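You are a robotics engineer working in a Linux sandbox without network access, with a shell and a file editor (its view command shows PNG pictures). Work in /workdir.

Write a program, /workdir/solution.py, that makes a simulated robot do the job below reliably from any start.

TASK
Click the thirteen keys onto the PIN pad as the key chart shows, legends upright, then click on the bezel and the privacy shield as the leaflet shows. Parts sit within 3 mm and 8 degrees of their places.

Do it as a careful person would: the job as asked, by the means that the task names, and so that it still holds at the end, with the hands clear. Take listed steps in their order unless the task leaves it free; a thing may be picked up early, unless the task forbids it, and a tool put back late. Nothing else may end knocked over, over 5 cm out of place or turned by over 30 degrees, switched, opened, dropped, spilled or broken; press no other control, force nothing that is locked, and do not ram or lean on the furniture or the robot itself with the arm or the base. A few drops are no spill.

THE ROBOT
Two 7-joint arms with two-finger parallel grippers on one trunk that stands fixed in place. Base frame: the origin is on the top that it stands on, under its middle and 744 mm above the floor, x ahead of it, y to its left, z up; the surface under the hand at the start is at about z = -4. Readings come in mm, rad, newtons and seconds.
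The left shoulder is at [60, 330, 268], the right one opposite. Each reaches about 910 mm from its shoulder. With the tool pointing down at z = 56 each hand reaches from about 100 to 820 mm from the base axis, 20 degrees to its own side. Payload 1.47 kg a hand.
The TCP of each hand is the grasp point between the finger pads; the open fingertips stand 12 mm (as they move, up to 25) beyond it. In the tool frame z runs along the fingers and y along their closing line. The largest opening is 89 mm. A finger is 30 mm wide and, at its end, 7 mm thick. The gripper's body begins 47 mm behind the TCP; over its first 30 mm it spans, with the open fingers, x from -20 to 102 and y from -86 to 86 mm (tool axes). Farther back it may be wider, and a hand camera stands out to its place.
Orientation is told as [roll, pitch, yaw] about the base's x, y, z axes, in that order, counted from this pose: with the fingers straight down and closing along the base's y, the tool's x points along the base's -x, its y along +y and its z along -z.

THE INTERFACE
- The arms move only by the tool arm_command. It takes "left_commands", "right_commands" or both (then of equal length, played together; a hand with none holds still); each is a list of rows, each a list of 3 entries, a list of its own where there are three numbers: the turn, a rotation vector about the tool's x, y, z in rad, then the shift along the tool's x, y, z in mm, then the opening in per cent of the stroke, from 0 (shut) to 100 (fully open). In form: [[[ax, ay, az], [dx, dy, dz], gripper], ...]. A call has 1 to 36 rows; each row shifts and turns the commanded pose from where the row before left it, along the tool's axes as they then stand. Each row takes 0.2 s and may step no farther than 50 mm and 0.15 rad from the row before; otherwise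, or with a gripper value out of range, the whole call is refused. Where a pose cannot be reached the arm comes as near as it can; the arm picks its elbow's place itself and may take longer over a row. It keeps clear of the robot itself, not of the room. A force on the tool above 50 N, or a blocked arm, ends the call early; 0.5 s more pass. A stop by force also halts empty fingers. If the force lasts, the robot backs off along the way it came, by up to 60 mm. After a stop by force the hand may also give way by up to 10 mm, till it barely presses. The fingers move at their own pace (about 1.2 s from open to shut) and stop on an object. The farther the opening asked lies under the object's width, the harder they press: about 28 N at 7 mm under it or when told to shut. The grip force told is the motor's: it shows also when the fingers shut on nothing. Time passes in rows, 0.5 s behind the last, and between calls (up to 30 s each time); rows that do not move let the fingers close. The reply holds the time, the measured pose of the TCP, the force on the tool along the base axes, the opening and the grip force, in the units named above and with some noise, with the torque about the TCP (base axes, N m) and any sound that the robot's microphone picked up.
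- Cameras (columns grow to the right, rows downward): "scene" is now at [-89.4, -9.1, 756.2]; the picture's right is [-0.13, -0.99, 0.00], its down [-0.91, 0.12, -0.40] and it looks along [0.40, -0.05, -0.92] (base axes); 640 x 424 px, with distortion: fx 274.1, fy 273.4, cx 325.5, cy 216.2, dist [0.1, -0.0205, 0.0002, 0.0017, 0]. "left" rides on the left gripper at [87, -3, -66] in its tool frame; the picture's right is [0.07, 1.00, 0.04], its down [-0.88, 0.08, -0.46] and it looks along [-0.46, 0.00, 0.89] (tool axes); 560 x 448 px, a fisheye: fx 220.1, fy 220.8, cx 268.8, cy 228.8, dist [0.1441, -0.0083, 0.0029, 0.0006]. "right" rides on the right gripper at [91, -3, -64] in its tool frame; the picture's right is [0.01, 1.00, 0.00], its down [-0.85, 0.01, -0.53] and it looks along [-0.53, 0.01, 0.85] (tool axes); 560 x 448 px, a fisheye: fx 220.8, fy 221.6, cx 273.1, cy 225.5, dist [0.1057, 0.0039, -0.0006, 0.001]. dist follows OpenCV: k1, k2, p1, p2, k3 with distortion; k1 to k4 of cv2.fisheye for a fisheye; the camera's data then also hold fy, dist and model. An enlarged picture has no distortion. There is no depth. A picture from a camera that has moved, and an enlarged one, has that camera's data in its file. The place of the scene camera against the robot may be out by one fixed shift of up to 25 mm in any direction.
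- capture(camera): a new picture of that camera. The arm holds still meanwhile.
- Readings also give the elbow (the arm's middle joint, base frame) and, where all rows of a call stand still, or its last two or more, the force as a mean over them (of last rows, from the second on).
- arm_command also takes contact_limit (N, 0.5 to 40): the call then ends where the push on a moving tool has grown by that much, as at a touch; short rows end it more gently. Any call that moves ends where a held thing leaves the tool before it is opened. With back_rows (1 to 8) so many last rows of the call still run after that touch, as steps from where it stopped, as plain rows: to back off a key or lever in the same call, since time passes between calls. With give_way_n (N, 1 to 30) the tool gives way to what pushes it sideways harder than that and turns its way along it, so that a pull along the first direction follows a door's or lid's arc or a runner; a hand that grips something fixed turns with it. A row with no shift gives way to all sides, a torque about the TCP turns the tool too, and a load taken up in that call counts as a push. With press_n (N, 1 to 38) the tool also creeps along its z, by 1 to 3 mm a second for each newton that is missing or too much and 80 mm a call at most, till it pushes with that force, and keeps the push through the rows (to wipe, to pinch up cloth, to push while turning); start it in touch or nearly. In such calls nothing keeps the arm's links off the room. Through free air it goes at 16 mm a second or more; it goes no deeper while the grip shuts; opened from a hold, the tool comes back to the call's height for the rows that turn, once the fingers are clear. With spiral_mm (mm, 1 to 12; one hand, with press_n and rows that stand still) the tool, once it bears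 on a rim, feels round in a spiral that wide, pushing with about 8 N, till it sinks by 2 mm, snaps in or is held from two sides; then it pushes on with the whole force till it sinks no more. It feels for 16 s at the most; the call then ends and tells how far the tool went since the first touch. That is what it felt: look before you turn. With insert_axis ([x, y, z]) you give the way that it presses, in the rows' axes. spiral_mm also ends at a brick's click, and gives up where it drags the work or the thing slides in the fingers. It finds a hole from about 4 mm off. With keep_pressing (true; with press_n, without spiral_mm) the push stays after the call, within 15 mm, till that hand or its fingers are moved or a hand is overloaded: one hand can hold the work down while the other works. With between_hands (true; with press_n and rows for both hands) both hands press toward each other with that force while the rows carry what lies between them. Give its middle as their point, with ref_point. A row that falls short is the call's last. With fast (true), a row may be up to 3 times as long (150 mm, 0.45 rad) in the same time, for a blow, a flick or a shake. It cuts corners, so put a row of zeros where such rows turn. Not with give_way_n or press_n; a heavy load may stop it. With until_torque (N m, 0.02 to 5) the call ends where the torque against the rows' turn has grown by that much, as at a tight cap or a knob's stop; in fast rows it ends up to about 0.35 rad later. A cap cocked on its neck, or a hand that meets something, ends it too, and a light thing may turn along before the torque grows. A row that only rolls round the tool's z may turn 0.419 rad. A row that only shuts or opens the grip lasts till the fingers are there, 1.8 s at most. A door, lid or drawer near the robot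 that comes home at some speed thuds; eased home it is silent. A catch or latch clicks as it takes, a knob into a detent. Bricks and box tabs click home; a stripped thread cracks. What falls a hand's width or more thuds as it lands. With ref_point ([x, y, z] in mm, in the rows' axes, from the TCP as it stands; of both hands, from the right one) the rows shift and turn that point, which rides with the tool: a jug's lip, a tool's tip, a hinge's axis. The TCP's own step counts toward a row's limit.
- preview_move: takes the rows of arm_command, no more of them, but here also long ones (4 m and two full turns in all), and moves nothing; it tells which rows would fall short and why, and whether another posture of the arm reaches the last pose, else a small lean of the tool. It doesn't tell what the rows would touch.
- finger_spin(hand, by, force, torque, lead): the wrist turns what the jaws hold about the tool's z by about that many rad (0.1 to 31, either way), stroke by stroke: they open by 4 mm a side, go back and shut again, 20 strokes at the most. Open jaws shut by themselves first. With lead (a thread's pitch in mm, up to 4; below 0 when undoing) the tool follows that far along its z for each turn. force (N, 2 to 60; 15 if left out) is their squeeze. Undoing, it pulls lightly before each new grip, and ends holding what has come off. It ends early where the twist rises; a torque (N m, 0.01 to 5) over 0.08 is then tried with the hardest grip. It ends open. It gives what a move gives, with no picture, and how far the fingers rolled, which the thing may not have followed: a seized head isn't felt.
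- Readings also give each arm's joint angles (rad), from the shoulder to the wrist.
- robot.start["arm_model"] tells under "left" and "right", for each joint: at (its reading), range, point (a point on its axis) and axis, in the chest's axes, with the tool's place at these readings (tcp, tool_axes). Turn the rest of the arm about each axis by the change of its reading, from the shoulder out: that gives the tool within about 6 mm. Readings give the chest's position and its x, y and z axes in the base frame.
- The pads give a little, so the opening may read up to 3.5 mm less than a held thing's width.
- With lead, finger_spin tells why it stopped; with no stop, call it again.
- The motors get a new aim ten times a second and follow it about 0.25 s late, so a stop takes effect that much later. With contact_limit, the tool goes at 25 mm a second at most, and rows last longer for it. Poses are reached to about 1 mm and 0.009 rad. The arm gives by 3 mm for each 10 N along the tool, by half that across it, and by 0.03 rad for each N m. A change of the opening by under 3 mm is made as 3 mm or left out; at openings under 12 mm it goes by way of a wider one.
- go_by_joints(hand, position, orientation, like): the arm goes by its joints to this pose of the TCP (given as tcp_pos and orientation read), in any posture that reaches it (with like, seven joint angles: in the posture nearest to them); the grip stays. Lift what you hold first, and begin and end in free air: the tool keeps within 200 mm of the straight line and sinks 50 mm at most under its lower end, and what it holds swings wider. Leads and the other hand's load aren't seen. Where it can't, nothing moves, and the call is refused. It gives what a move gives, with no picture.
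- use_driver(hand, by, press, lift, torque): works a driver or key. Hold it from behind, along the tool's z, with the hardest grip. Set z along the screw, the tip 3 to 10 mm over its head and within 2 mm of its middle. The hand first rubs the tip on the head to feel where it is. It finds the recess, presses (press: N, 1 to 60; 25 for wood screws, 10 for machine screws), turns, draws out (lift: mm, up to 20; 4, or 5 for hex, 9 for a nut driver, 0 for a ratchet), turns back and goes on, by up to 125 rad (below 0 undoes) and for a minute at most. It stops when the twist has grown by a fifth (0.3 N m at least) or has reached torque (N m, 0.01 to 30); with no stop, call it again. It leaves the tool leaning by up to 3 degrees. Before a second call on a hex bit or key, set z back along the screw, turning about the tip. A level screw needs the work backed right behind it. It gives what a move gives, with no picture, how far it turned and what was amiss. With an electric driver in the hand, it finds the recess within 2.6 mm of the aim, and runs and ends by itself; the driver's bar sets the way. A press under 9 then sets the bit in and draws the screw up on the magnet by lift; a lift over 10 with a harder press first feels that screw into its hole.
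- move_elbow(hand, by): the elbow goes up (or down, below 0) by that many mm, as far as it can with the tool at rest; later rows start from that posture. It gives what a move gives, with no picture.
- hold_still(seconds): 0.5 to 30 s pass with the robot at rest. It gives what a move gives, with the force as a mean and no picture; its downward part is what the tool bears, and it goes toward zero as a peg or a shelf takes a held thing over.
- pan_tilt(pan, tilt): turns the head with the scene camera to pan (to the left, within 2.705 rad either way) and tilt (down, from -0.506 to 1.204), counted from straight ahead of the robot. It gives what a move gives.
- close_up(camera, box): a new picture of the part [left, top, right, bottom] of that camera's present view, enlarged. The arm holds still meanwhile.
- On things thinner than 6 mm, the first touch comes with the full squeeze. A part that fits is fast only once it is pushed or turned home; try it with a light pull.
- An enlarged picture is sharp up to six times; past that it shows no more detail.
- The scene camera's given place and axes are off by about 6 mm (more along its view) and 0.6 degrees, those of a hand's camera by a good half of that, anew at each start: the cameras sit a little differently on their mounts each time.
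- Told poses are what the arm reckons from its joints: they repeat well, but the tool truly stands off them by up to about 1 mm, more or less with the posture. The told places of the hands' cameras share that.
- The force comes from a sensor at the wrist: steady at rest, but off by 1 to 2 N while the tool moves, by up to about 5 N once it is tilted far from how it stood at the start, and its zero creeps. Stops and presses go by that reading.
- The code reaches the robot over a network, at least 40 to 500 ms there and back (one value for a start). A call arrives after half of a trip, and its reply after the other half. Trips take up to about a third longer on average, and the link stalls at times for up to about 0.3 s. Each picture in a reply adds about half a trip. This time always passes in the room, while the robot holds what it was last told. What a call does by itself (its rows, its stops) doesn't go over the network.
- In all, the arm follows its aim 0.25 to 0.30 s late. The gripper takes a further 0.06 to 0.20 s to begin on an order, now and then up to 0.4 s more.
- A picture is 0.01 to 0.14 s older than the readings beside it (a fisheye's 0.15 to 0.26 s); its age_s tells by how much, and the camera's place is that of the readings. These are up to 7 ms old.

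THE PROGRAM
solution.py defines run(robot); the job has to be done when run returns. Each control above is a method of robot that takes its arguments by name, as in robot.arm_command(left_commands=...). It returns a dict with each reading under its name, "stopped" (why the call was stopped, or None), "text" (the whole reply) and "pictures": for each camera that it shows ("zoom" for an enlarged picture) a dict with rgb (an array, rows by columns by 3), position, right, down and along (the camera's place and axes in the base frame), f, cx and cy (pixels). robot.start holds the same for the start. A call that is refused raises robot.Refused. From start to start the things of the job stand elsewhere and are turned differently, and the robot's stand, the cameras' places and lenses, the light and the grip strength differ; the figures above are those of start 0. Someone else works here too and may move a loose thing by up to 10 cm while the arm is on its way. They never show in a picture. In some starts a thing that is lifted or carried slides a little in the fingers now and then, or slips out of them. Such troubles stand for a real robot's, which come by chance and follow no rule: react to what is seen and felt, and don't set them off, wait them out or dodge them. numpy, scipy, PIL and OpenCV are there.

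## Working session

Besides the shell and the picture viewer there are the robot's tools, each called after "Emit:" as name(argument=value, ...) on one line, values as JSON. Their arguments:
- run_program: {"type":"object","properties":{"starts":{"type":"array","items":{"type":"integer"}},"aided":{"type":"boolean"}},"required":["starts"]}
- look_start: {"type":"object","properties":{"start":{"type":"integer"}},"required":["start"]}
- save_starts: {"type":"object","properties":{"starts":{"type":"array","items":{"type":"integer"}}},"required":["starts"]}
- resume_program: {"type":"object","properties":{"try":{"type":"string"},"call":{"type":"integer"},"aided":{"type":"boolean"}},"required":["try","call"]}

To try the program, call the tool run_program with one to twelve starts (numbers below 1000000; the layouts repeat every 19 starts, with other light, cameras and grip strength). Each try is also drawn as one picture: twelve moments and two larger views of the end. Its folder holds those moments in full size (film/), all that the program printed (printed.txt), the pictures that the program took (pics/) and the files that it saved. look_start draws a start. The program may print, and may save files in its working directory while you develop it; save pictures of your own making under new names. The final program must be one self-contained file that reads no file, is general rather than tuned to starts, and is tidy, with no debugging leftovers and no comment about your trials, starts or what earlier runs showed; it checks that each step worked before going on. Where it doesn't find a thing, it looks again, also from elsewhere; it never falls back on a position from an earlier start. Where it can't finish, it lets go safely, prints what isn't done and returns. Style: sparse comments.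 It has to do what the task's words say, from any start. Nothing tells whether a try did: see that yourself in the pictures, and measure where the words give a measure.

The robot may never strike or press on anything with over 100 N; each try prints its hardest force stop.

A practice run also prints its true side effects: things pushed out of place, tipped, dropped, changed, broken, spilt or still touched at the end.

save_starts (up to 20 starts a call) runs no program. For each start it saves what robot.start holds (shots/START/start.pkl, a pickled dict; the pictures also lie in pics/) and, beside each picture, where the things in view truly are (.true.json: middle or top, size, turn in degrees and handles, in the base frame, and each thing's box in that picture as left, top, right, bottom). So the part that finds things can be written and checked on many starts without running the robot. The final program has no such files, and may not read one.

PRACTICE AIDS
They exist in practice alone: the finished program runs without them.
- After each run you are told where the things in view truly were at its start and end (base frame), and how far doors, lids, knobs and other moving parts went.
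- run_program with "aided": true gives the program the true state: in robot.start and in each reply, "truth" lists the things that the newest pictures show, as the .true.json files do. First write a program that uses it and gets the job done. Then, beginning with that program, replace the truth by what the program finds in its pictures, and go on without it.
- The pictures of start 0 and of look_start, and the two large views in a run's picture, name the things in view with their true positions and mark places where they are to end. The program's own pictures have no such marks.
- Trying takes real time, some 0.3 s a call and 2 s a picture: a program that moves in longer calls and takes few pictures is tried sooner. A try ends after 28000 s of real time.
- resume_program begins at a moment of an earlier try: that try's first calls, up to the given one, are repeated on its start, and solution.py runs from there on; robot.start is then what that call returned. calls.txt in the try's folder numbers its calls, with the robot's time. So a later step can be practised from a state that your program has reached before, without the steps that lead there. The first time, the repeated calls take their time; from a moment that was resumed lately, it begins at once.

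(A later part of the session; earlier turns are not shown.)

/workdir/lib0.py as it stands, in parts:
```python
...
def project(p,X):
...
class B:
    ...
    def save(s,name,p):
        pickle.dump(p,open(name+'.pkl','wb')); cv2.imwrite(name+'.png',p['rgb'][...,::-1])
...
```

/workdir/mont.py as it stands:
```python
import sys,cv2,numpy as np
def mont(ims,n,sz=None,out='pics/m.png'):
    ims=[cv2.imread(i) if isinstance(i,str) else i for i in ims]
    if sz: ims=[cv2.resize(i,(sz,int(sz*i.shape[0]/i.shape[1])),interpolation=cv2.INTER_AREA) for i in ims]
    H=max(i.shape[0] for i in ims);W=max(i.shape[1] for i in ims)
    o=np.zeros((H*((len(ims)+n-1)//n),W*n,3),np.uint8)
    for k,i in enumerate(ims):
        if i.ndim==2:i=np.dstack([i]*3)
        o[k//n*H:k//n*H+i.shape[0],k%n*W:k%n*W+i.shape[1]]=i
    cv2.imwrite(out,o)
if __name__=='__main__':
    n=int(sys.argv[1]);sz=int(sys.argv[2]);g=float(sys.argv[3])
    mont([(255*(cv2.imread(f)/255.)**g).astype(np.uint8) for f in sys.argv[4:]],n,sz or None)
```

View /workdir/runs/003_start0/film.png

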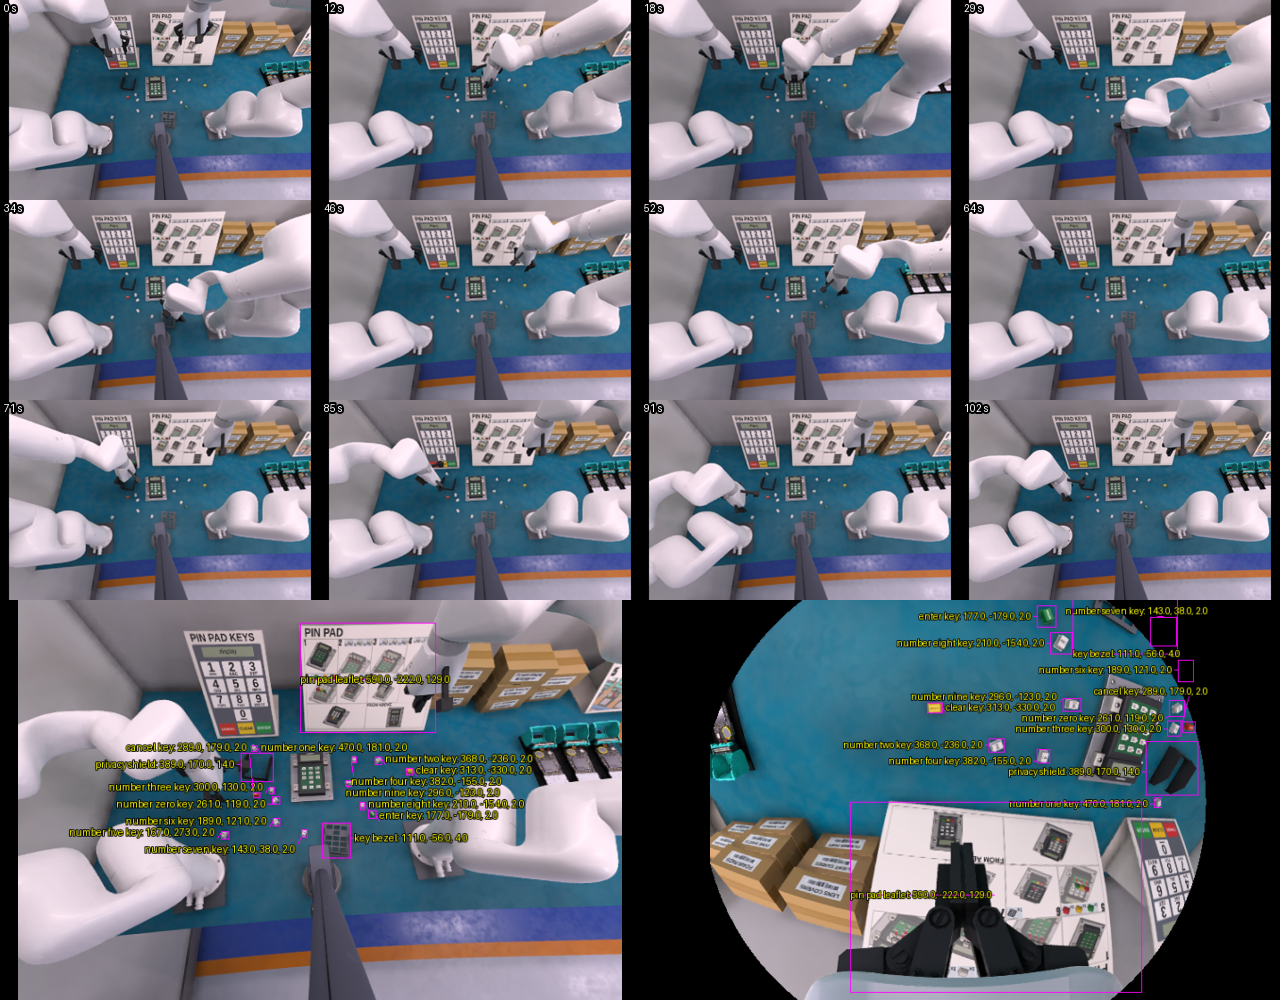

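```bash
cd /workdir; cut -c1-220 runs/003_start0/printed.txt | head -30; d=runs/003_start0; python3 mont.py 3 0 0.6 $d/bez[0-5].png; cp pics/m.png pics/bez.png; python3 mont.py 3 0 0.5 $d/sh[0-5].png
```

```text
left to [380 300 240] at [380.0, 300.3, 240.1] [-0.003, -0.004, 0.002] F [0.3, 0.2, 0.0] gap 88.8 0.1 q [1.021, -0.756, -0.75, 2.464, -0.504, 1.309, -2.576] t 1.3 []
right to [369.   3. 105.] at [368.7, 2.4, 104.7] [-0.004, 0.0, 0.0] F [0.2, -0.2, 0.0] gap 88.8 0.1 q [1.328, 0.148, -0.51, 2.269, 0.103, 0.749, -2.395] t 3.6 []
right to [309.   3.  85.] at [309.2, 2.9, 85.5] [0.0, -0.002, 0.0] F [0.1, -0.3, 0.1] gap 88.8 0.0 q [1.384, 0.068, -0.454, 2.429, 0.047, 0.651, -2.246] t 5.8 []
right to [323. -29. 105.] at [323.6, -28.9, 104.4] [-0.002, 0.003, -1.571] F [0.3, -0.3, -0.2] gap 88.8 0.0 q [1.3, -0.033, -0.45, 2.47, -0.017, 0.702, -0.709] t 9.5 []
right to [323.  -65.8 111.6] at [322.4, -65.6, 111.7] [0.002, 0.3, -1.574] F [0.7, -0.1, -0.7] gap 88.8 0.1 q [1.267, -0.278, -0.579, 2.737, 0.182, 0.449, -1.031] t 11.9 []
right to [291.  -3. 105.] at [290.8, -3.6, 104.6] [-0.002, 0.0, -3.134] F [0.0, -0.6, 0.3] gap 88.8 0.1 q [1.03, -0.031, -0.075, 2.47, -0.002, 0.703, 0.949] t 15.7 []
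right to [331.  -3.  85.] at [331.9, -2.5, 85.9] [0.0, -0.004, 3.138] F [-0.2, 0.3, -0.1] gap 88.8 0.1 q [0.984, 0.089, -0.106, 2.389, 0.019, 0.663, 0.867] t 17.6 []
right to [312.  28. 105.] at [311.2, 28.3, 105.2] [-0.004, 0.0, 1.747] F [0.0, -0.2, 0.0] gap 88.8 0.1 q [1.068, 0.079, -0.108, 2.335, 0.009, 0.724, 2.349] t 21.0 []
right to [321.5 -25.9 114.2] at [321.5, -26.2, 113.4] [0.0, -0.302, 1.744] F [0.6, 0.4, -0.6] gap 88.8 0.1 q [0.991, -0.131, -0.206, 2.604, 0.443, 0.532, 1.812] t 23.4 []
right to [291.  -3. 135.] at [291.1, -2.5, 135.7] [0.007, -0.002, -3.141] F [0.0, -0.4, 0.2] gap 88.8 0.0 q [1.054, -0.091, -0.098, 2.426, -0.016, 0.812, 0.969] t 26.9 []
right to [ 52. -59.  85.] at [51.6, -59.7, 83.9] [-0.002, 0.0, -3.14] F [0.3, -0.2, 0.2] gap 88.8 0.1 q [1.372, -0.443, 0.269, 2.92, 0.188, 0.658, 1.464] t 29.1 []
right to [152. -59.  65.] at [153.5, -59.0, 65.1] [-0.002, -0.004, -3.14] F [-0.2, -0.5, 0.1] gap 88.8 0.0 q [1.154, -0.293, 0.096, 2.885, 0.061, 0.55, 1.192] t 31.1 []
right to [122.2 -74.   65. ] at [121.9, -73.7, 65.1] [-0.005, 0.0, 2.264] F [-0.1, -0.3, 0.1] gap 88.8 0.0 q [1.093, -0.401, 0.3, 2.96, 0.208, 0.572, 2.07] t 33.8 []
right to [126.8 -41.8  65. ] at [126.0, -42.3, 64.6] [-0.002, -0.001, -2.267] F [0.1, -0.7, 0.2] gap 88.8 0.0 q [1.365, -0.257, -0.023, 2.855, -0.007, 0.545, 0.475] t 37.7 []
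right to [114. -85.  85.] at [114.3, -84.5, 85.3] [0.002, -0.002, -1.571] F [-0.3, -0.7, -0.4] gap 88.8 0.1 q [1.449, -0.529, -0.117, 2.979, -0.096, 0.691, -0.148] t 40.0 []
right to [189.6 -97.9  85. ] at [189.6, -97.9, 85.4] [0.0, 0.003, -0.524] F [-0.1, -0.3, -0.2] gap 88.8 0.1 q [1.494, -0.506, -0.515, 2.923, -0.372, 0.703, -1.293] t 42.8 []
right to [ 410.1 -302.9   95. ] at [409.1, -302.6, 96.7] [0.001, -0.009, -1.052] F [-0.2, -0.6, 0.5] gap 88.8 0.1 q [1.131, -0.346, -1.084, 2.632, -0.48, 0.728, -1.649] t 46.4 []
right to [ 424.1 -221.9   95. ] at [423.5, -223.7, 95.2] [0.002, 0.005, -1.046] F [0.2, -0.4, -0.1] gap 88.8 0.1 q [1.37, -0.157, -1.1, 2.546, -0.216, 0.677, -1.653] t 48.9 []
right to [ 252.1 -220.9   95. ] at [253.5, -220.1, 95.4] [-0.005, 0.0, -1.045] F [0.3, -0.5, -0.1] gap 88.8 0.1 q [1.014, -0.826, -0.632, 3.025, -0.574, 0.927, -1.169] t 51.8 []
right to [ 338.1 -189.9   95. ] at [338.6, -189.6, 94.9] [0.002, -0.004, -1.047] F [-0.2, -0.7, 0.1] gap 88.8 0.1 q [1.216, -0.412, -0.803, 2.761, -0.454, 0.726, -1.29] t 53.5 []
right to [ 355.1 -396.9   95. ] at [354.1, -398.2, 94.2] [0.003, 0.009, -1.045] F [0.1, -0.4, 0.1] gap 88.8 0.1 q [0.794, -0.651, -1.103, 2.756, -0.763, 0.881, -1.759] t 55.8 []
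right to [ 219.1 -245.9   95. ] at [219.0, -244.9, 93.4] [0.0, -0.012, -1.049] F [-0.2, -0.5, 0.2] gap 88.8 0.0 q [0.84, -1.098, -0.506, 3.161, -0.524, 1.086, -1.237] t 58.1 []
right to [ 330 -280  100] at [331.3, -280.3, 100.2] [-0.003, 0.005, -1.0] F [-0.2, -0.2, -1.0] gap 20.4 1.4 q [0.927, -0.627, -0.833, 2.848, -0.607, 0.852, -1.508] t 60.1 []
right to [ 330 -280  100] at [329.9, -279.8, 100.7] [0.007, 0.002, -1.0] F [0.1, -0.7, 0.2] gap 0.0 22.7 q [0.915, -0.642, -0.82, 2.861, -0.62, 0.848, -1.499] t 61.1 []
right to [ 380 -300  240] at [379.7, -299.0, 239.0] [0.001, 0.0, -0.002] F [0.0, -0.5, -0.3] gap 0.0 22.7 q [1.164, -0.848, -0.836, 2.452, -0.602, 1.377, -2.477] t 64.5 []
left to [478. 173. 105.] at [477.4, 172.5, 104.2] [0.0, 0.0, 0.0] F [0.2, 0.1, -0.3] gap 88.8 0.1 q [1.447, 0.234, -1.098, 2.293, 0.304, 0.763, -3.004] t 66.6 []
left to [358. 173.  85.] at [357.7, 173.8, 86.0] [-0.002, -0.003, 0.002] F [0.2, 0.1, -0.6] gap 88.8 0.0 q [1.436, -0.328, -1.004, 2.691, -0.449, 0.677, -2.325] t 68.5 []
left to [365.  150.2  85. ] at [365.4, 150.5, 84.7] [0.004, 0.001, 0.784] F [0.2, 0.0, -0.5] gap 88.8 0.0 q [1.379, -0.183, -0.873, 2.637, -0.236, 0.641, -1.651] t 71.0 []
left to [386. 139.  85.] at [386.7, 138.7, 85.4] [-0.002, 0.003, 1.571] F [-0.1, 0.3, -0.2] gap 88.8 0.1 q [1.309, -0.072, -0.787, 2.564, -0.084, 0.627, -0.981] t 73.5 []
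left to [359.9 172.1  95. ] at [358.8, 172.5, 94.8] [-0.002, 0.0, 2.963] F [0.2, 0.0, -0.5] gap 88.8 0.1 q [1.08, -0.248, -0.618, 2.686, -0.232, 0.674, 0.482] t 76.8 []
```

View /workdir/pics/bez.png

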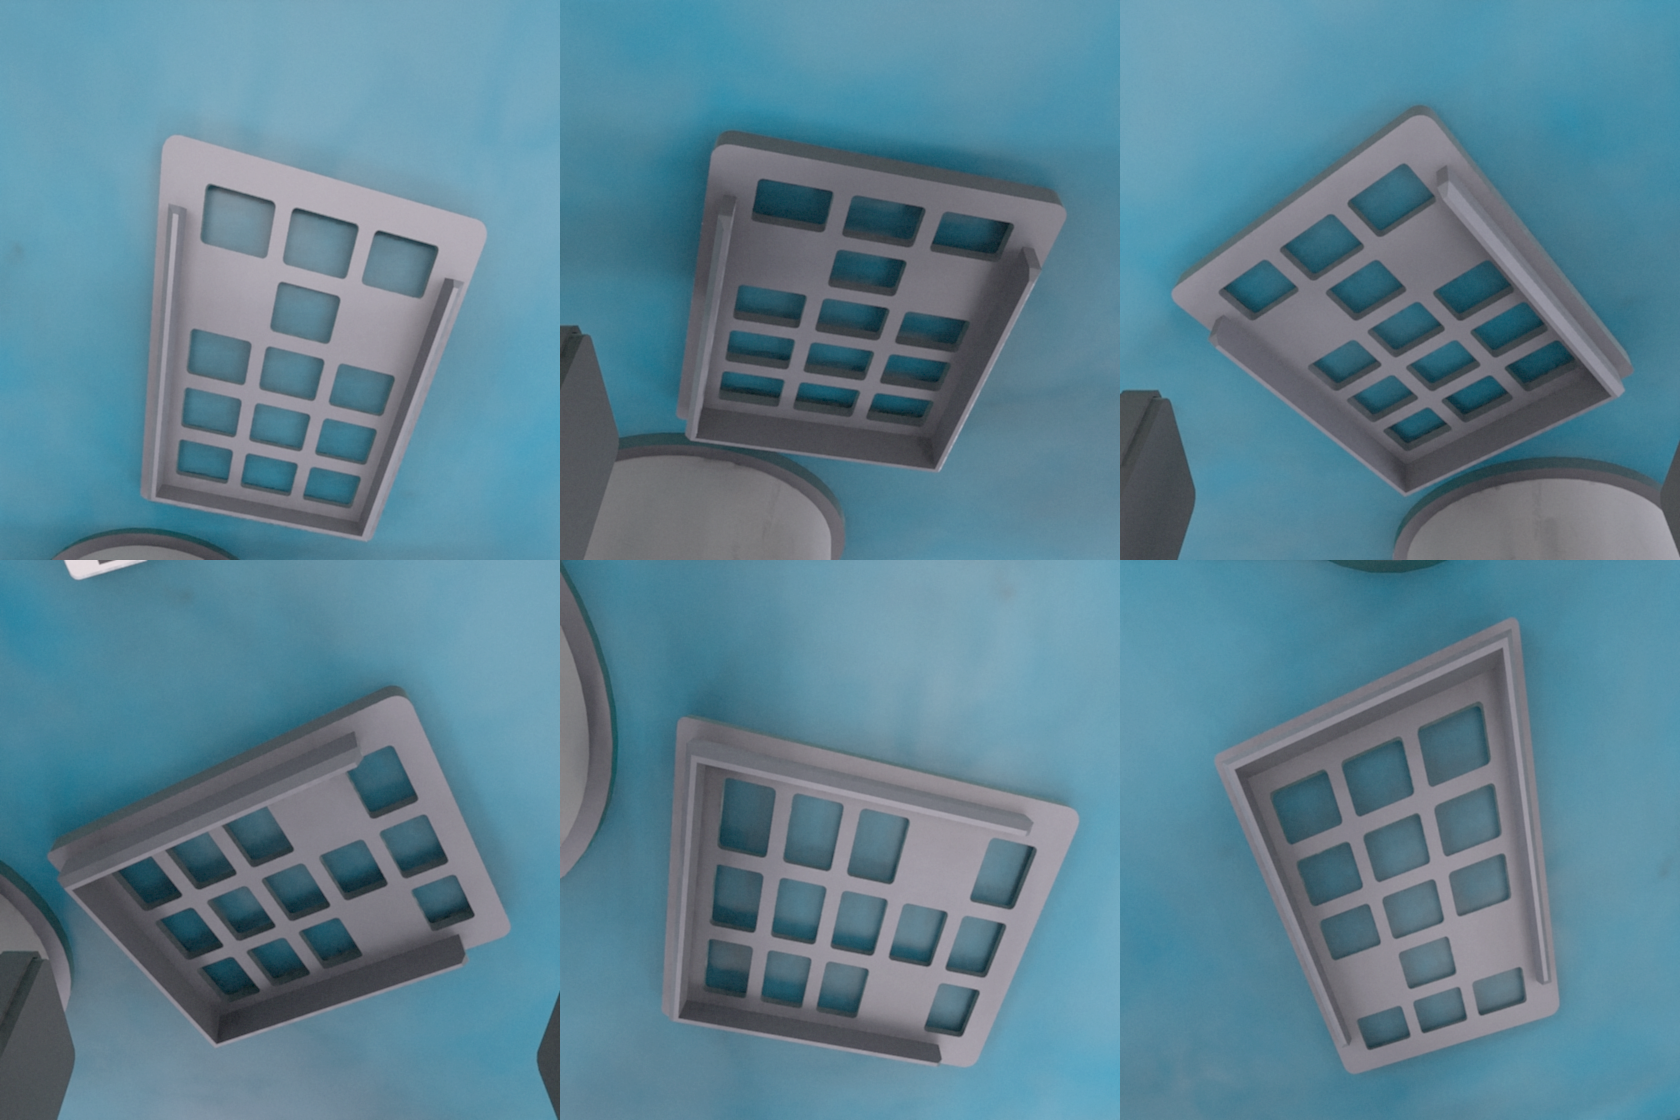

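View /workdir/pics/m.png

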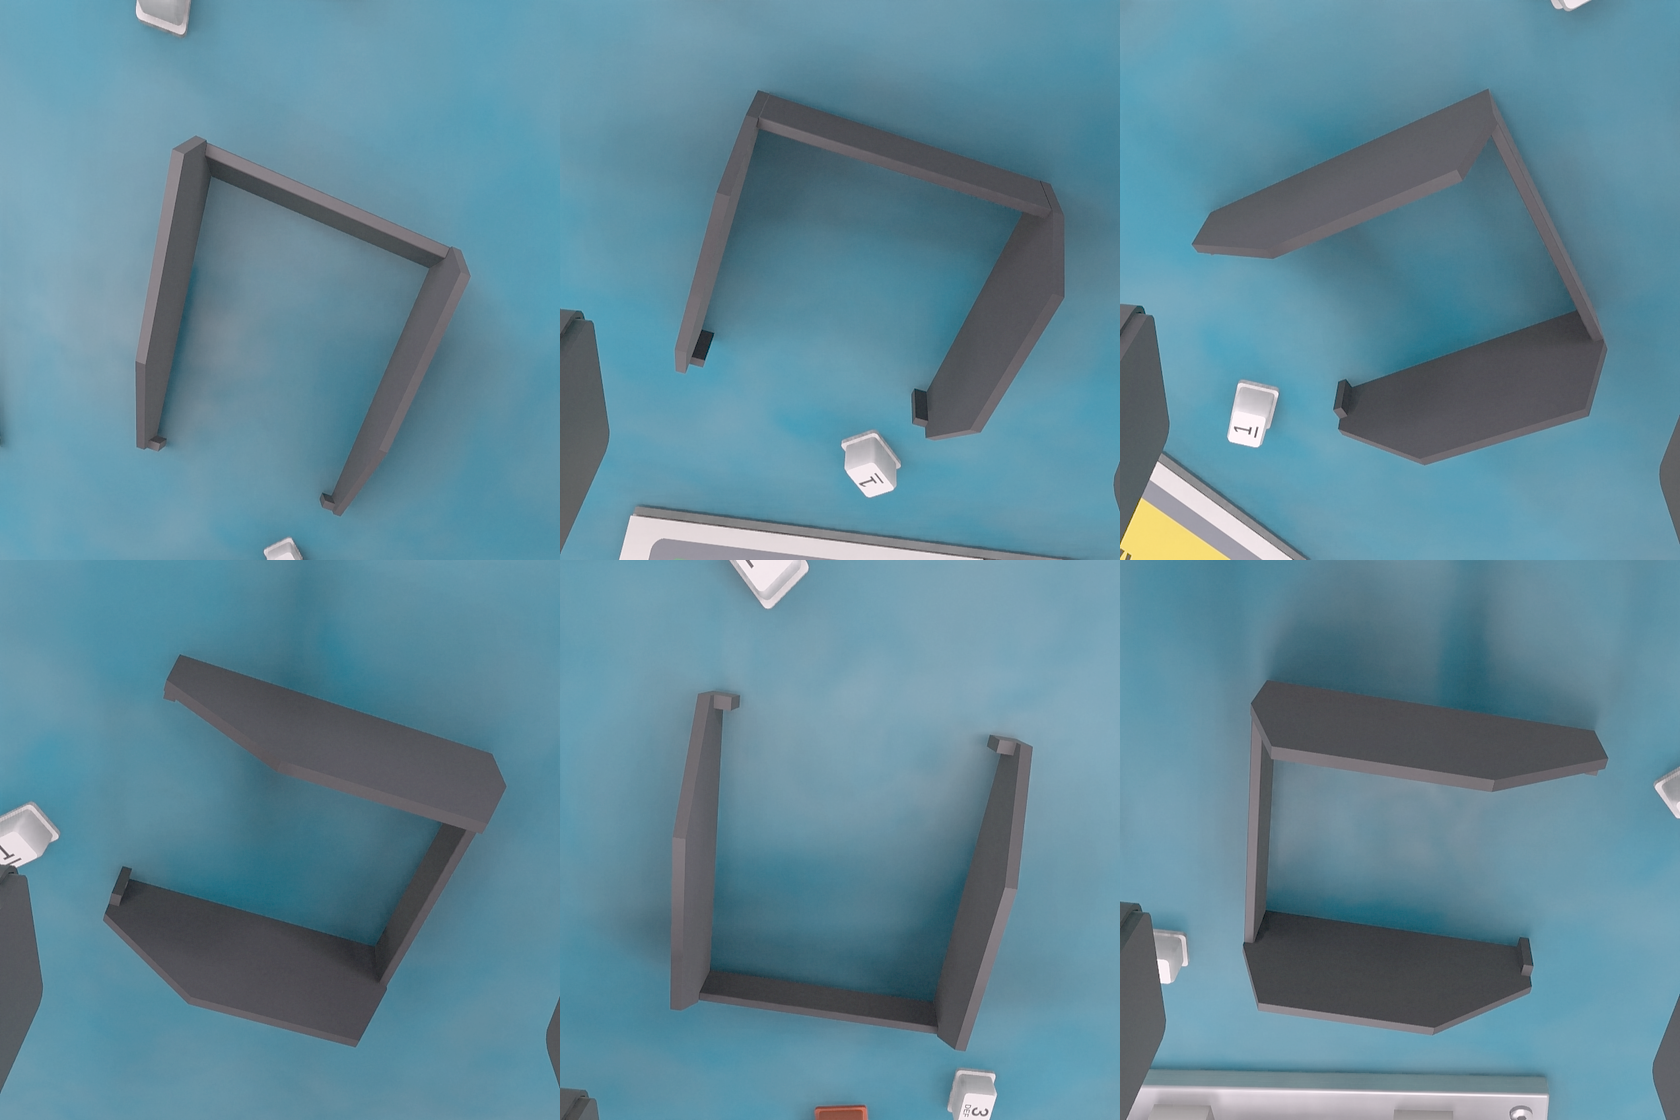

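```bash
cd /workdir; d=runs/003_start0; python3 mont.py 3 0 0.8 $d/pad1.png $d/pad3.png $d/pad7.png $d/padw2.png $d/closed.png $d/closedz.png; cp pics/m.png pics/a.png; python3 mont.py 5 300 1 $d/key_*.png
```

```text
(no output)
```

View /workdir/pics/a.png

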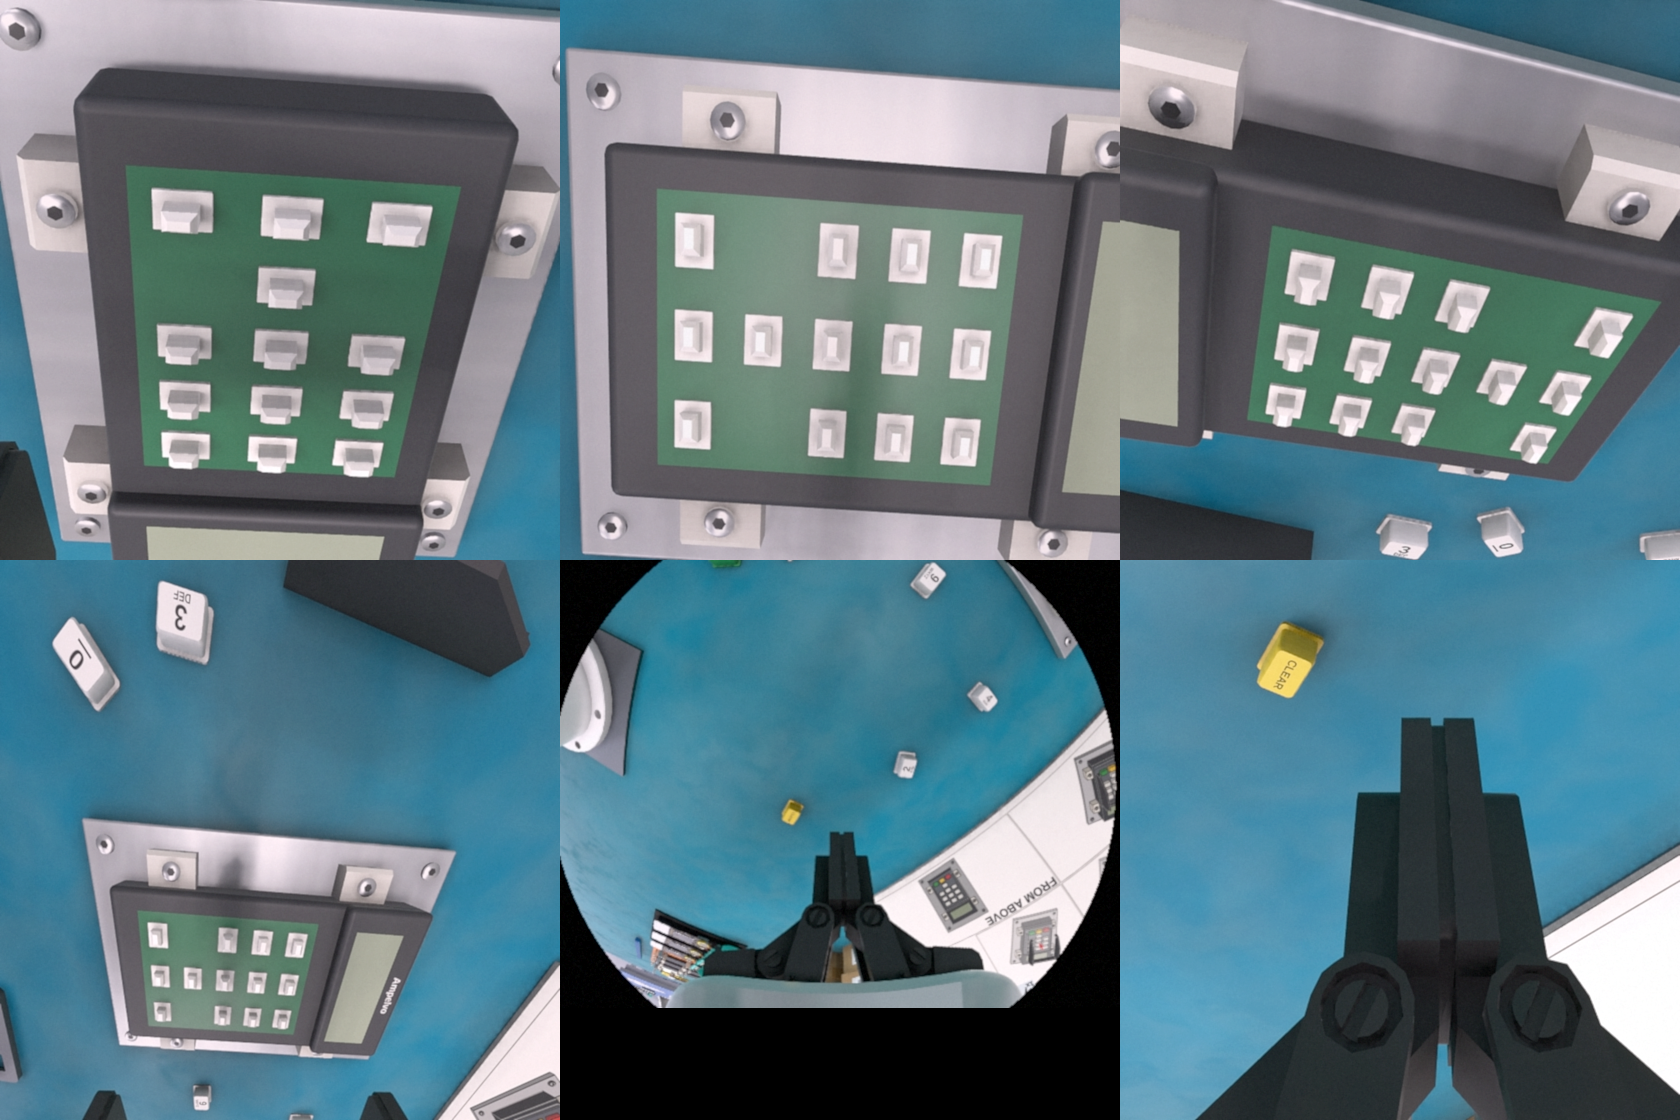

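View /workdir/pics/m.png

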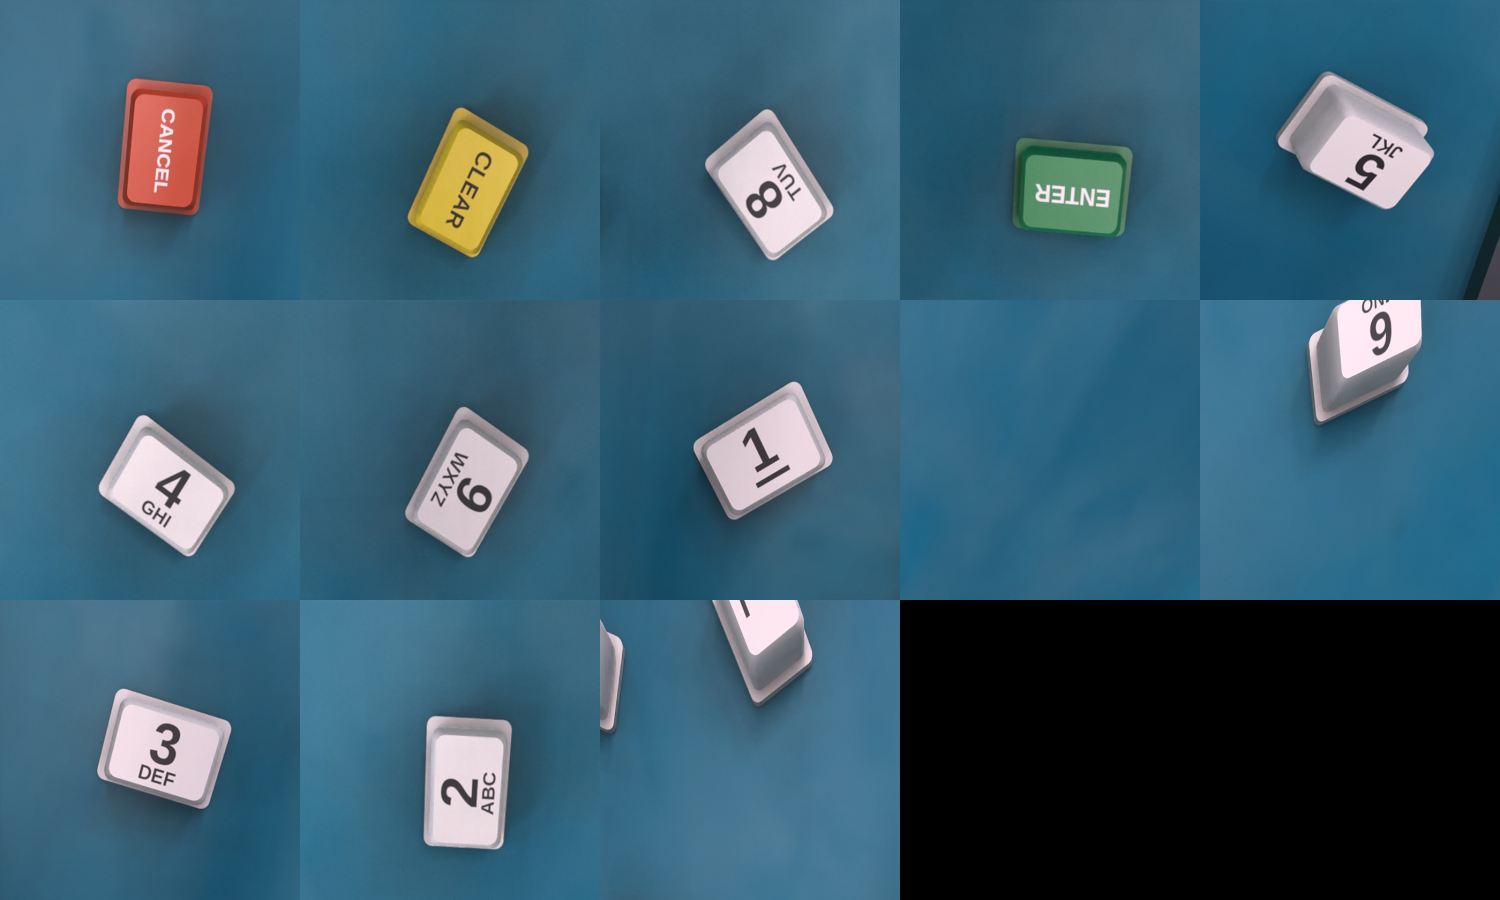

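```bash
cd /workdir; cat > geo.py <<'E'
from lib0 import *
from scipy.optimize import least_squares
from mont import mont
def load(f): return pickle.load(open(f,'rb'))
def corr(p,d):
    q=dict(p); A=np.stack([p['right'],p['down'],p['along']],1)
    q['position']=p['position']+A@d[:3]; A=A@Rot.from_rotvec(d[3:6]).as_matrix()
    q['right'],q['down'],q['along']=A.T; return q
def Rz(a): return np.array([[np.cos(a),-np.sin(a),0],[np.sin(a),np.cos(a),0],[0,0,1]])
def ortho(p,o,R,hw,hh,res):
    x=np.arange(-hw,hw+1e-6,res); y=np.arange(hh,-hh-1e-6,-res); X,Y=np.meshgrid(x,y)
    uv=project(p,np.array(o)+X[...,None]*R[:,0]+Y[...,None]*R[:,1]).astype(np.float32)
    return cv2.remap(p['rgb'],uv[...,0],uv[...,1],cv2.INTER_CUBIC)
def ray(p,uv):
    return p['along']+(uv[0]-p['cx'])/p['f']*p['right']+(uv[1]-p['cy'])/p['f']*p['down']
def tri(obs):
    A=np.zeros((3,3));b=np.zeros(3)
    for p,uv in obs:
        d=ray(p,uv);d/=np.linalg.norm(d);M=np.eye(3)-np.outer(d,d);A+=M;b+=M@p['position']
    X=np.linalg.solve(A,b); return X,[np.round(np.linalg.norm(project(p,X)-uv),1) for p,uv in obs]
def measure(p,X,Tn,rng):
    im=p['rgb'].astype(np.float32)
    uv=project(p,X); t=project(p,X+.1*Tn)-uv; t/=np.linalg.norm(t,axis=1,keepdims=True); n=np.stack([-t[:,1],t[:,0]],1)
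    s=np.arange(-rng-1,rng+1.01,.5); prof=0
    for k in(-1.5,0,1.5):
        g=(uv[:,None]+k*t[:,None]+s[None,:,None]*n[:,None]).astype(np.float32)
        prof=prof+cv2.remap(im,g[...,0],g[...,1],cv2.INTER_CUBIC)/3
    g=np.linalg.norm(prof[:,4:]-prof[:,:-4],axis=2); s=s[2:-2]
    i=np.clip(g.argmax(1),1,len(s)-2); r=np.arange(len(i)); a,b,c=g[r,i-1],g[r,i],g[r,i+1]
    off=s[i]+.5*np.clip(.5*(a-c)/np.minimum(a-2*b+c,-1e-6),-1,1)
    ok=(b>8)&(b>=a)&(b>=c)&(uv>rng+2).all(1)&(uv<558-rng).all(1)
    return uv+off[:,None]*n,n,ok
def draw(p,X,col=(255,0,255),sc=2,g=.7):
    im=cv2.resize((255*(p['rgb'][...,::-1]/255.)**g).astype(np.uint8),None,fx=sc,fy=sc,interpolation=cv2.INTER_CUBIC)
    for u,v in (project(p,X)+.5)*sc-.5: cv2.circle(im,(int(round(u)),int(round(v))),1,col,-1)
    return im
E
cat > fitpad.py <<'E'
from geo import *
d='runs/003_start0/'
P=[load(d+f'pad{i}.pkl') for i in range(8)]
# PCB corners: front-right, front-left, back-left, back-right
o={1:[(126,166),(461,186),(393,477),(145,466)],3:[(97,189),(98,464),(430,485),(463,214)],7:[(540,301),(430,463),(129,419),(153,227)]}
C=[]
for k in range(4):
    X,e=tri([(P[i],o[i][k]) for i in o]);print(X.round(1),e);C.append(X)
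C=np.array(C); c=C.mean(0); yaw=np.arctan2(*(C[0]-C[1]+C[3]-C[2])[[1,0]]); print(c,np.degrees(yaw),np.linalg.norm(C[0]-C[1]),np.linalg.norm(C[1]-C[2]))
G=[(i,j) for j in(2,1,0,-2) for i in(-1,0,1)]+[(0,-1)]
def rect(cx,cy,z,hw,hh,n):
    X=[];T=[];N=[]
    for s in np.linspace(-.8,.8,n):
        X+=[(cx+s*hw,cy-hh,z),(cx+s*hw,cy+hh,z),(cx-hw,cy+s*hh,z),(cx+hw,cy+s*hh,z)];T+=[(1,0,0),(1,0,0),(0,1,0),(0,1,0)];N+=[(0,-1,0),(0,1,0),(-1,0,0),(1,0,0)]
    return np.array(X),np.array(T,float),np.array(N,float)
def model(g):
    L=[rect(0,g[7],0,g[0],g[1],14)]+[rect(i*g[2],j*g[3]+(g[8] if j==-2 else 0),g[6],g[4],g[5],4) for i,j in G]
    return [np.vstack(a) for a in zip(*L)]
x=np.r_[np.zeros(6),c,yaw,32,42,21,16.5,6,4.5,.5,0,0,np.zeros(48)]
def world(x,i):
    X,T,N=model(x[10:19]); R=Rz(x[9]); p=corr(corr(P[i],x[:6]),x[19+6*i:25+6*i])
    v=R.T@(p['position']-x[6:9])-X; front=(v*N).sum(1)>0
    X=X.copy(); X[front,2]=0
    vis=((v*N).sum(1)/v[:,2]>-.35)|(np.arange(len(X))<56)
    return p,X@R.T+x[6:9],T@R.T,vis
for it,rng in enumerate([12,8,5,3,3,3]):
    M=[]
    for i in range(8):
        p,X,T,vis=world(x,i); m,n,ok=measure(p,X,T,rng); M.append((m,n,ok&vis))
    def res(x):
        r=[]
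        for i in (o if it<2 else range(8)):
            p,X,T,_=world(x,i); m,n,ok=M[i]
            if it==0:
                g=x[10:];Y=np.array([[g[0],-g[1],0],[-g[0],-g[1],0],[-g[0],g[1],0],[g[0],g[1],0]])@Rz(x[9]).T+x[6:9]
                r.append((project(p,Y)-o[i]).ravel())
            else: r.append(((project(p,X)-m)*n).sum(1)[ok])
        r=np.concatenate(r); r=r/(1+(r/(rng/4))**2)**.25
        return np.r_[r,x[19:]*np.tile([1/.3]*3+[1/.002]*3,8),x[:3]/5,x[3:6]/.01,(x[12:19]-[21,16.5,6,4.5,.5,0,0])/3]
    s=least_squares(res,x,x_scale='jac');x=s.x
    print(it,len(s.fun),np.median(abs(s.fun)).round(3),x[:3].round(2),np.degrees(x[3:6]).round(2),x[6:9].round(2),np.degrees(x[9]).round(2),x[10:19].round(2))
print((x[19:].reshape(8,6)*[1,1,1,57,57,57]).round(2))
np.save('cal0r.npy',x)
mont([draw(*world(x,i)[:2],sc=1.5) for i in(1,3)],2)
E
python3 fitpad.py
```

```text
[270.7  -9.1  32.1] [np.float64(107.4), np.float64(164.2), np.float64(88.4)]
[277.   -1.4  61.6] [np.float64(207.0), np.float64(146.1), np.float64(46.6)]
[346.2  -5.3  60.1] [np.float64(149.8), np.float64(142.4), np.float64(37.1)]
[357.5 -12.5  28.4] [np.float64(87.8), np.float64(156.5), np.float64(79.0)]
[312.86297269  -7.07075611  45.55622214] -71.8298993430005 31.154549772729062 69.31178375853412
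0 85 0.183 [ -1.89 -16.12   5.81] [ 1.64 -0.11  0.09] [313.03  -3.55   3.94] -93.15 [33.95 45.68 21.   16.5   6.    4.5   0.5  -0.    0.  ]
1 436 1.056 [ -5.41 -15.27   5.68] [2.11 1.01 0.1 ] [313.86  -3.56   2.27] -92.76 [34.19 45.99 22.36 17.27  5.8   3.93  3.6  -0.37 -0.08]
2 876 1.07 [ -3.98 -15.04   3.57] [1.84 0.58 0.05] [313.77  -3.41   3.83] -92.92 [34.71 46.05 22.98 17.46  5.96  3.71  3.79 -0.31 -0.13]
3 788 0.633 [ -3.46 -14.04   2.1 ] [1.9  0.43 0.35] [313.84  -3.47   4.94] -93.39 [34.65 46.27 23.18 17.62  6.07  3.62  4.6  -0.1   0.11]
4 790 0.505 [ -2.67 -13.52   0.54] [1.88 0.18 0.47] [313.84  -3.35   5.73] -93.66 [ 3.487e+01  4.656e+01  2.333e+01  1.776e+01  6.160e+00  3.610e+00
  4.930e+00 -2.000e-02  2.200e-01]
5 797 0.504 [ -1.7  -13.42  -0.22] [ 1.82 -0.13  0.62] [313.9   -3.32   6.15] -94.01 [34.93 46.7  23.46 17.79  6.2   3.54  5.46 -0.09  0.09]
[[-0.04  0.3  -0.09 -0.13 -0.02 -0.01]
 [-0.17 -0.02  0.51  0.21 -0.06  0.06]
 [-0.23 -0.21 -0.42  0.07 -0.17  0.08]
 [ 0.03  0.01  0.06 -0.01  0.02 -0.08]
 [ 0.02  0.09 -0.05 -0.06  0.01 -0.02]
 [ 0.09 -0.04 -0.09 -0.07  0.05 -0.01]
 [ 0.22 -0.03 -0.27 -0.02  0.16 -0.1 ]
 [ 0.06 -0.15  0.36  0.09 -0.    0.1 ]]
```

View /workdir/pics/m.png

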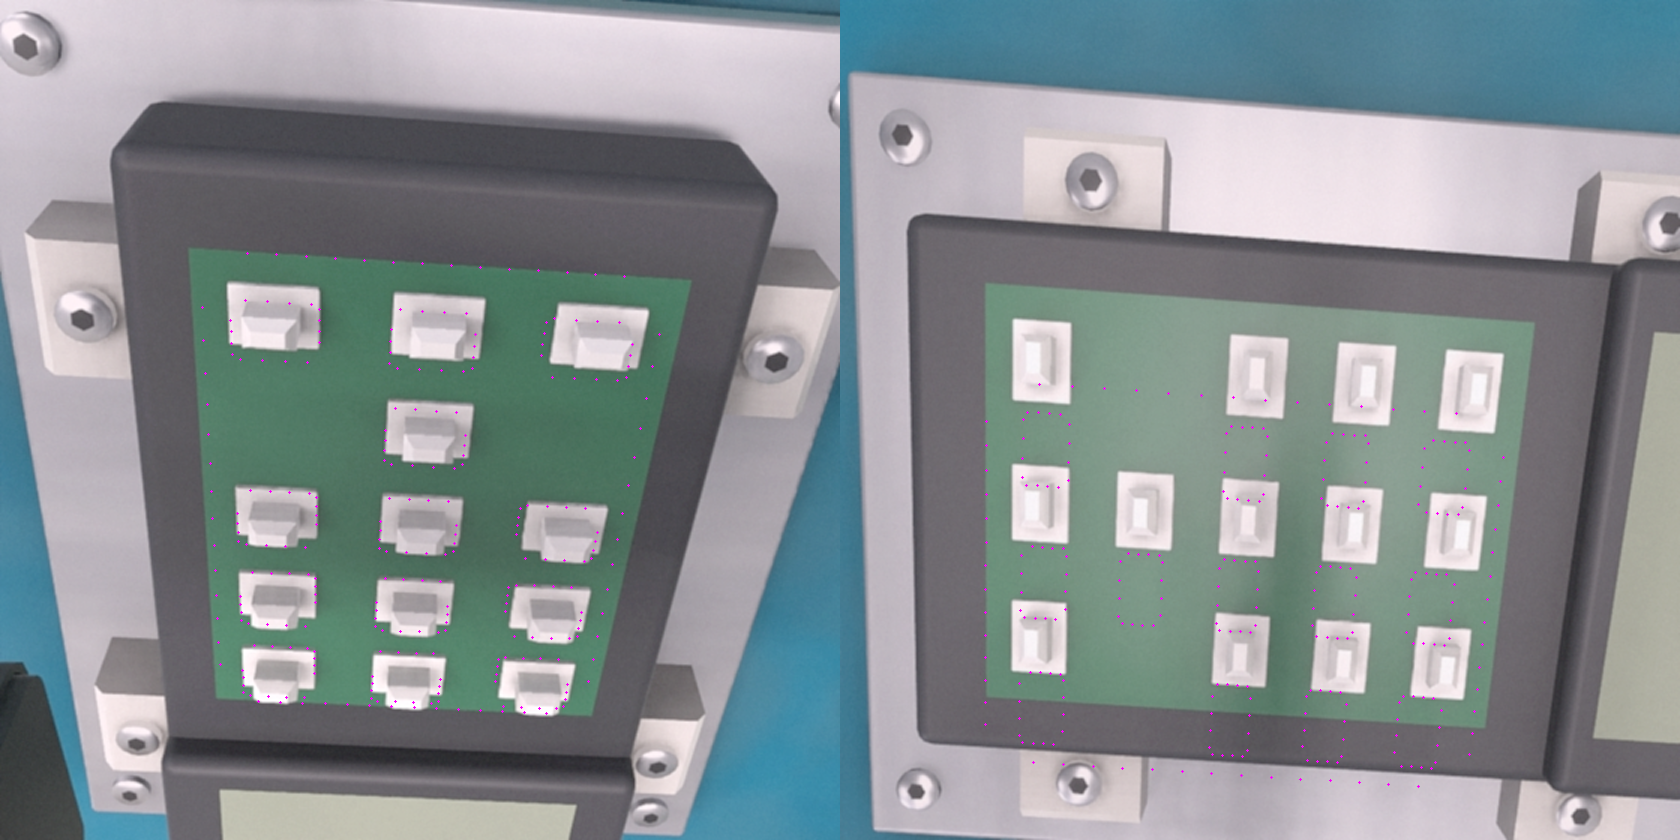

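```bash
cd /workdir; sed -i 's/3:\[(97,189),(98,464),(430,485),(463,214)\]/3:[(98,464),(97,189),(463,214),(430,485)]/' fitpad.py; sed -i '1a np.set_printoptions(suppress=True,linewidth=200)' geo.py; python3 fitpad.py
```

```text
[272.3 -33.8  33.8] [np.float64(23.9), np.float64(14.5), np.float64(16.3)]
[275.2  30.2  34.6] [np.float64(23.6), np.float64(20.9), np.float64(12.3)]
[358.7  25.6  34.6] [np.float64(14.9), np.float64(18.4), np.float64(12.1)]
[355.4 -38.1  34.7] [np.float64(16.3), np.float64(15.9), np.float64(16.9)]
[315.42105929  -4.03337799  34.42296124] -92.7746236637212 64.02518695559266 83.5794674711455
0 85 0.065 [-2.51 -5.11  4.21] [ 0.1  -0.22  0.14] [315.21  -2.85  25.87] -93.49 [32.52 42.49 21.   16.5   6.    4.5   0.5  -0.   -0.  ]
1 716 0.181 [-1.76 -4.3   3.51] [ 0.22 -0.48  0.91] [315.37  -3.3   26.92] -94.44 [32.65 42.55 21.75 16.83  5.94  4.42  0.78 -0.08 -0.08]
2 1695 0.199 [-1.79 -4.84  2.66] [ 0.12 -0.5   0.82] [315.39  -3.15  26.41] -94.37 [32.9  42.88 21.93 16.95  5.99  4.46  0.8   0.02 -0.03]
3 1711 0.179 [-1.8  -4.86  2.75] [ 0.12 -0.51  0.83] [315.4   -3.16  26.4 ] -94.37 [32.88 42.85 21.92 16.95  5.99  4.46  0.75  0.02 -0.03]
4 1714 0.179 [-1.76 -4.85  2.77] [ 0.12 -0.53  0.87] [315.42  -3.17  26.44] -94.41 [32.87 42.84 21.91 16.94  5.99  4.46  0.76  0.02 -0.03]
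5 1715 0.177 [-1.74 -4.85  2.79] [ 0.11 -0.54  0.88] [315.42  -3.18  26.46] -94.42 [32.87 42.83 21.91 16.94  5.99  4.46  0.76  0.02 -0.03]
[[-0.13 -0.21  0.07  0.03 -0.04 -0.08]
 [ 0.08  0.    0.13  0.1   0.04 -0.04]
 [ 0.03  0.19 -0.16 -0.05 -0.03 -0.02]
 [ 0.09  0.16 -0.12 -0.06  0.05  0.03]
 [ 0.21 -0.08 -0.14 -0.02  0.08 -0.01]
 [-0.44 -0.13  0.28  0.04 -0.21  0.06]
 [ 0.14 -0.03 -0.19 -0.03  0.06  0.04]
 [ 0.02  0.09  0.14 -0.01  0.03  0.04]]
```

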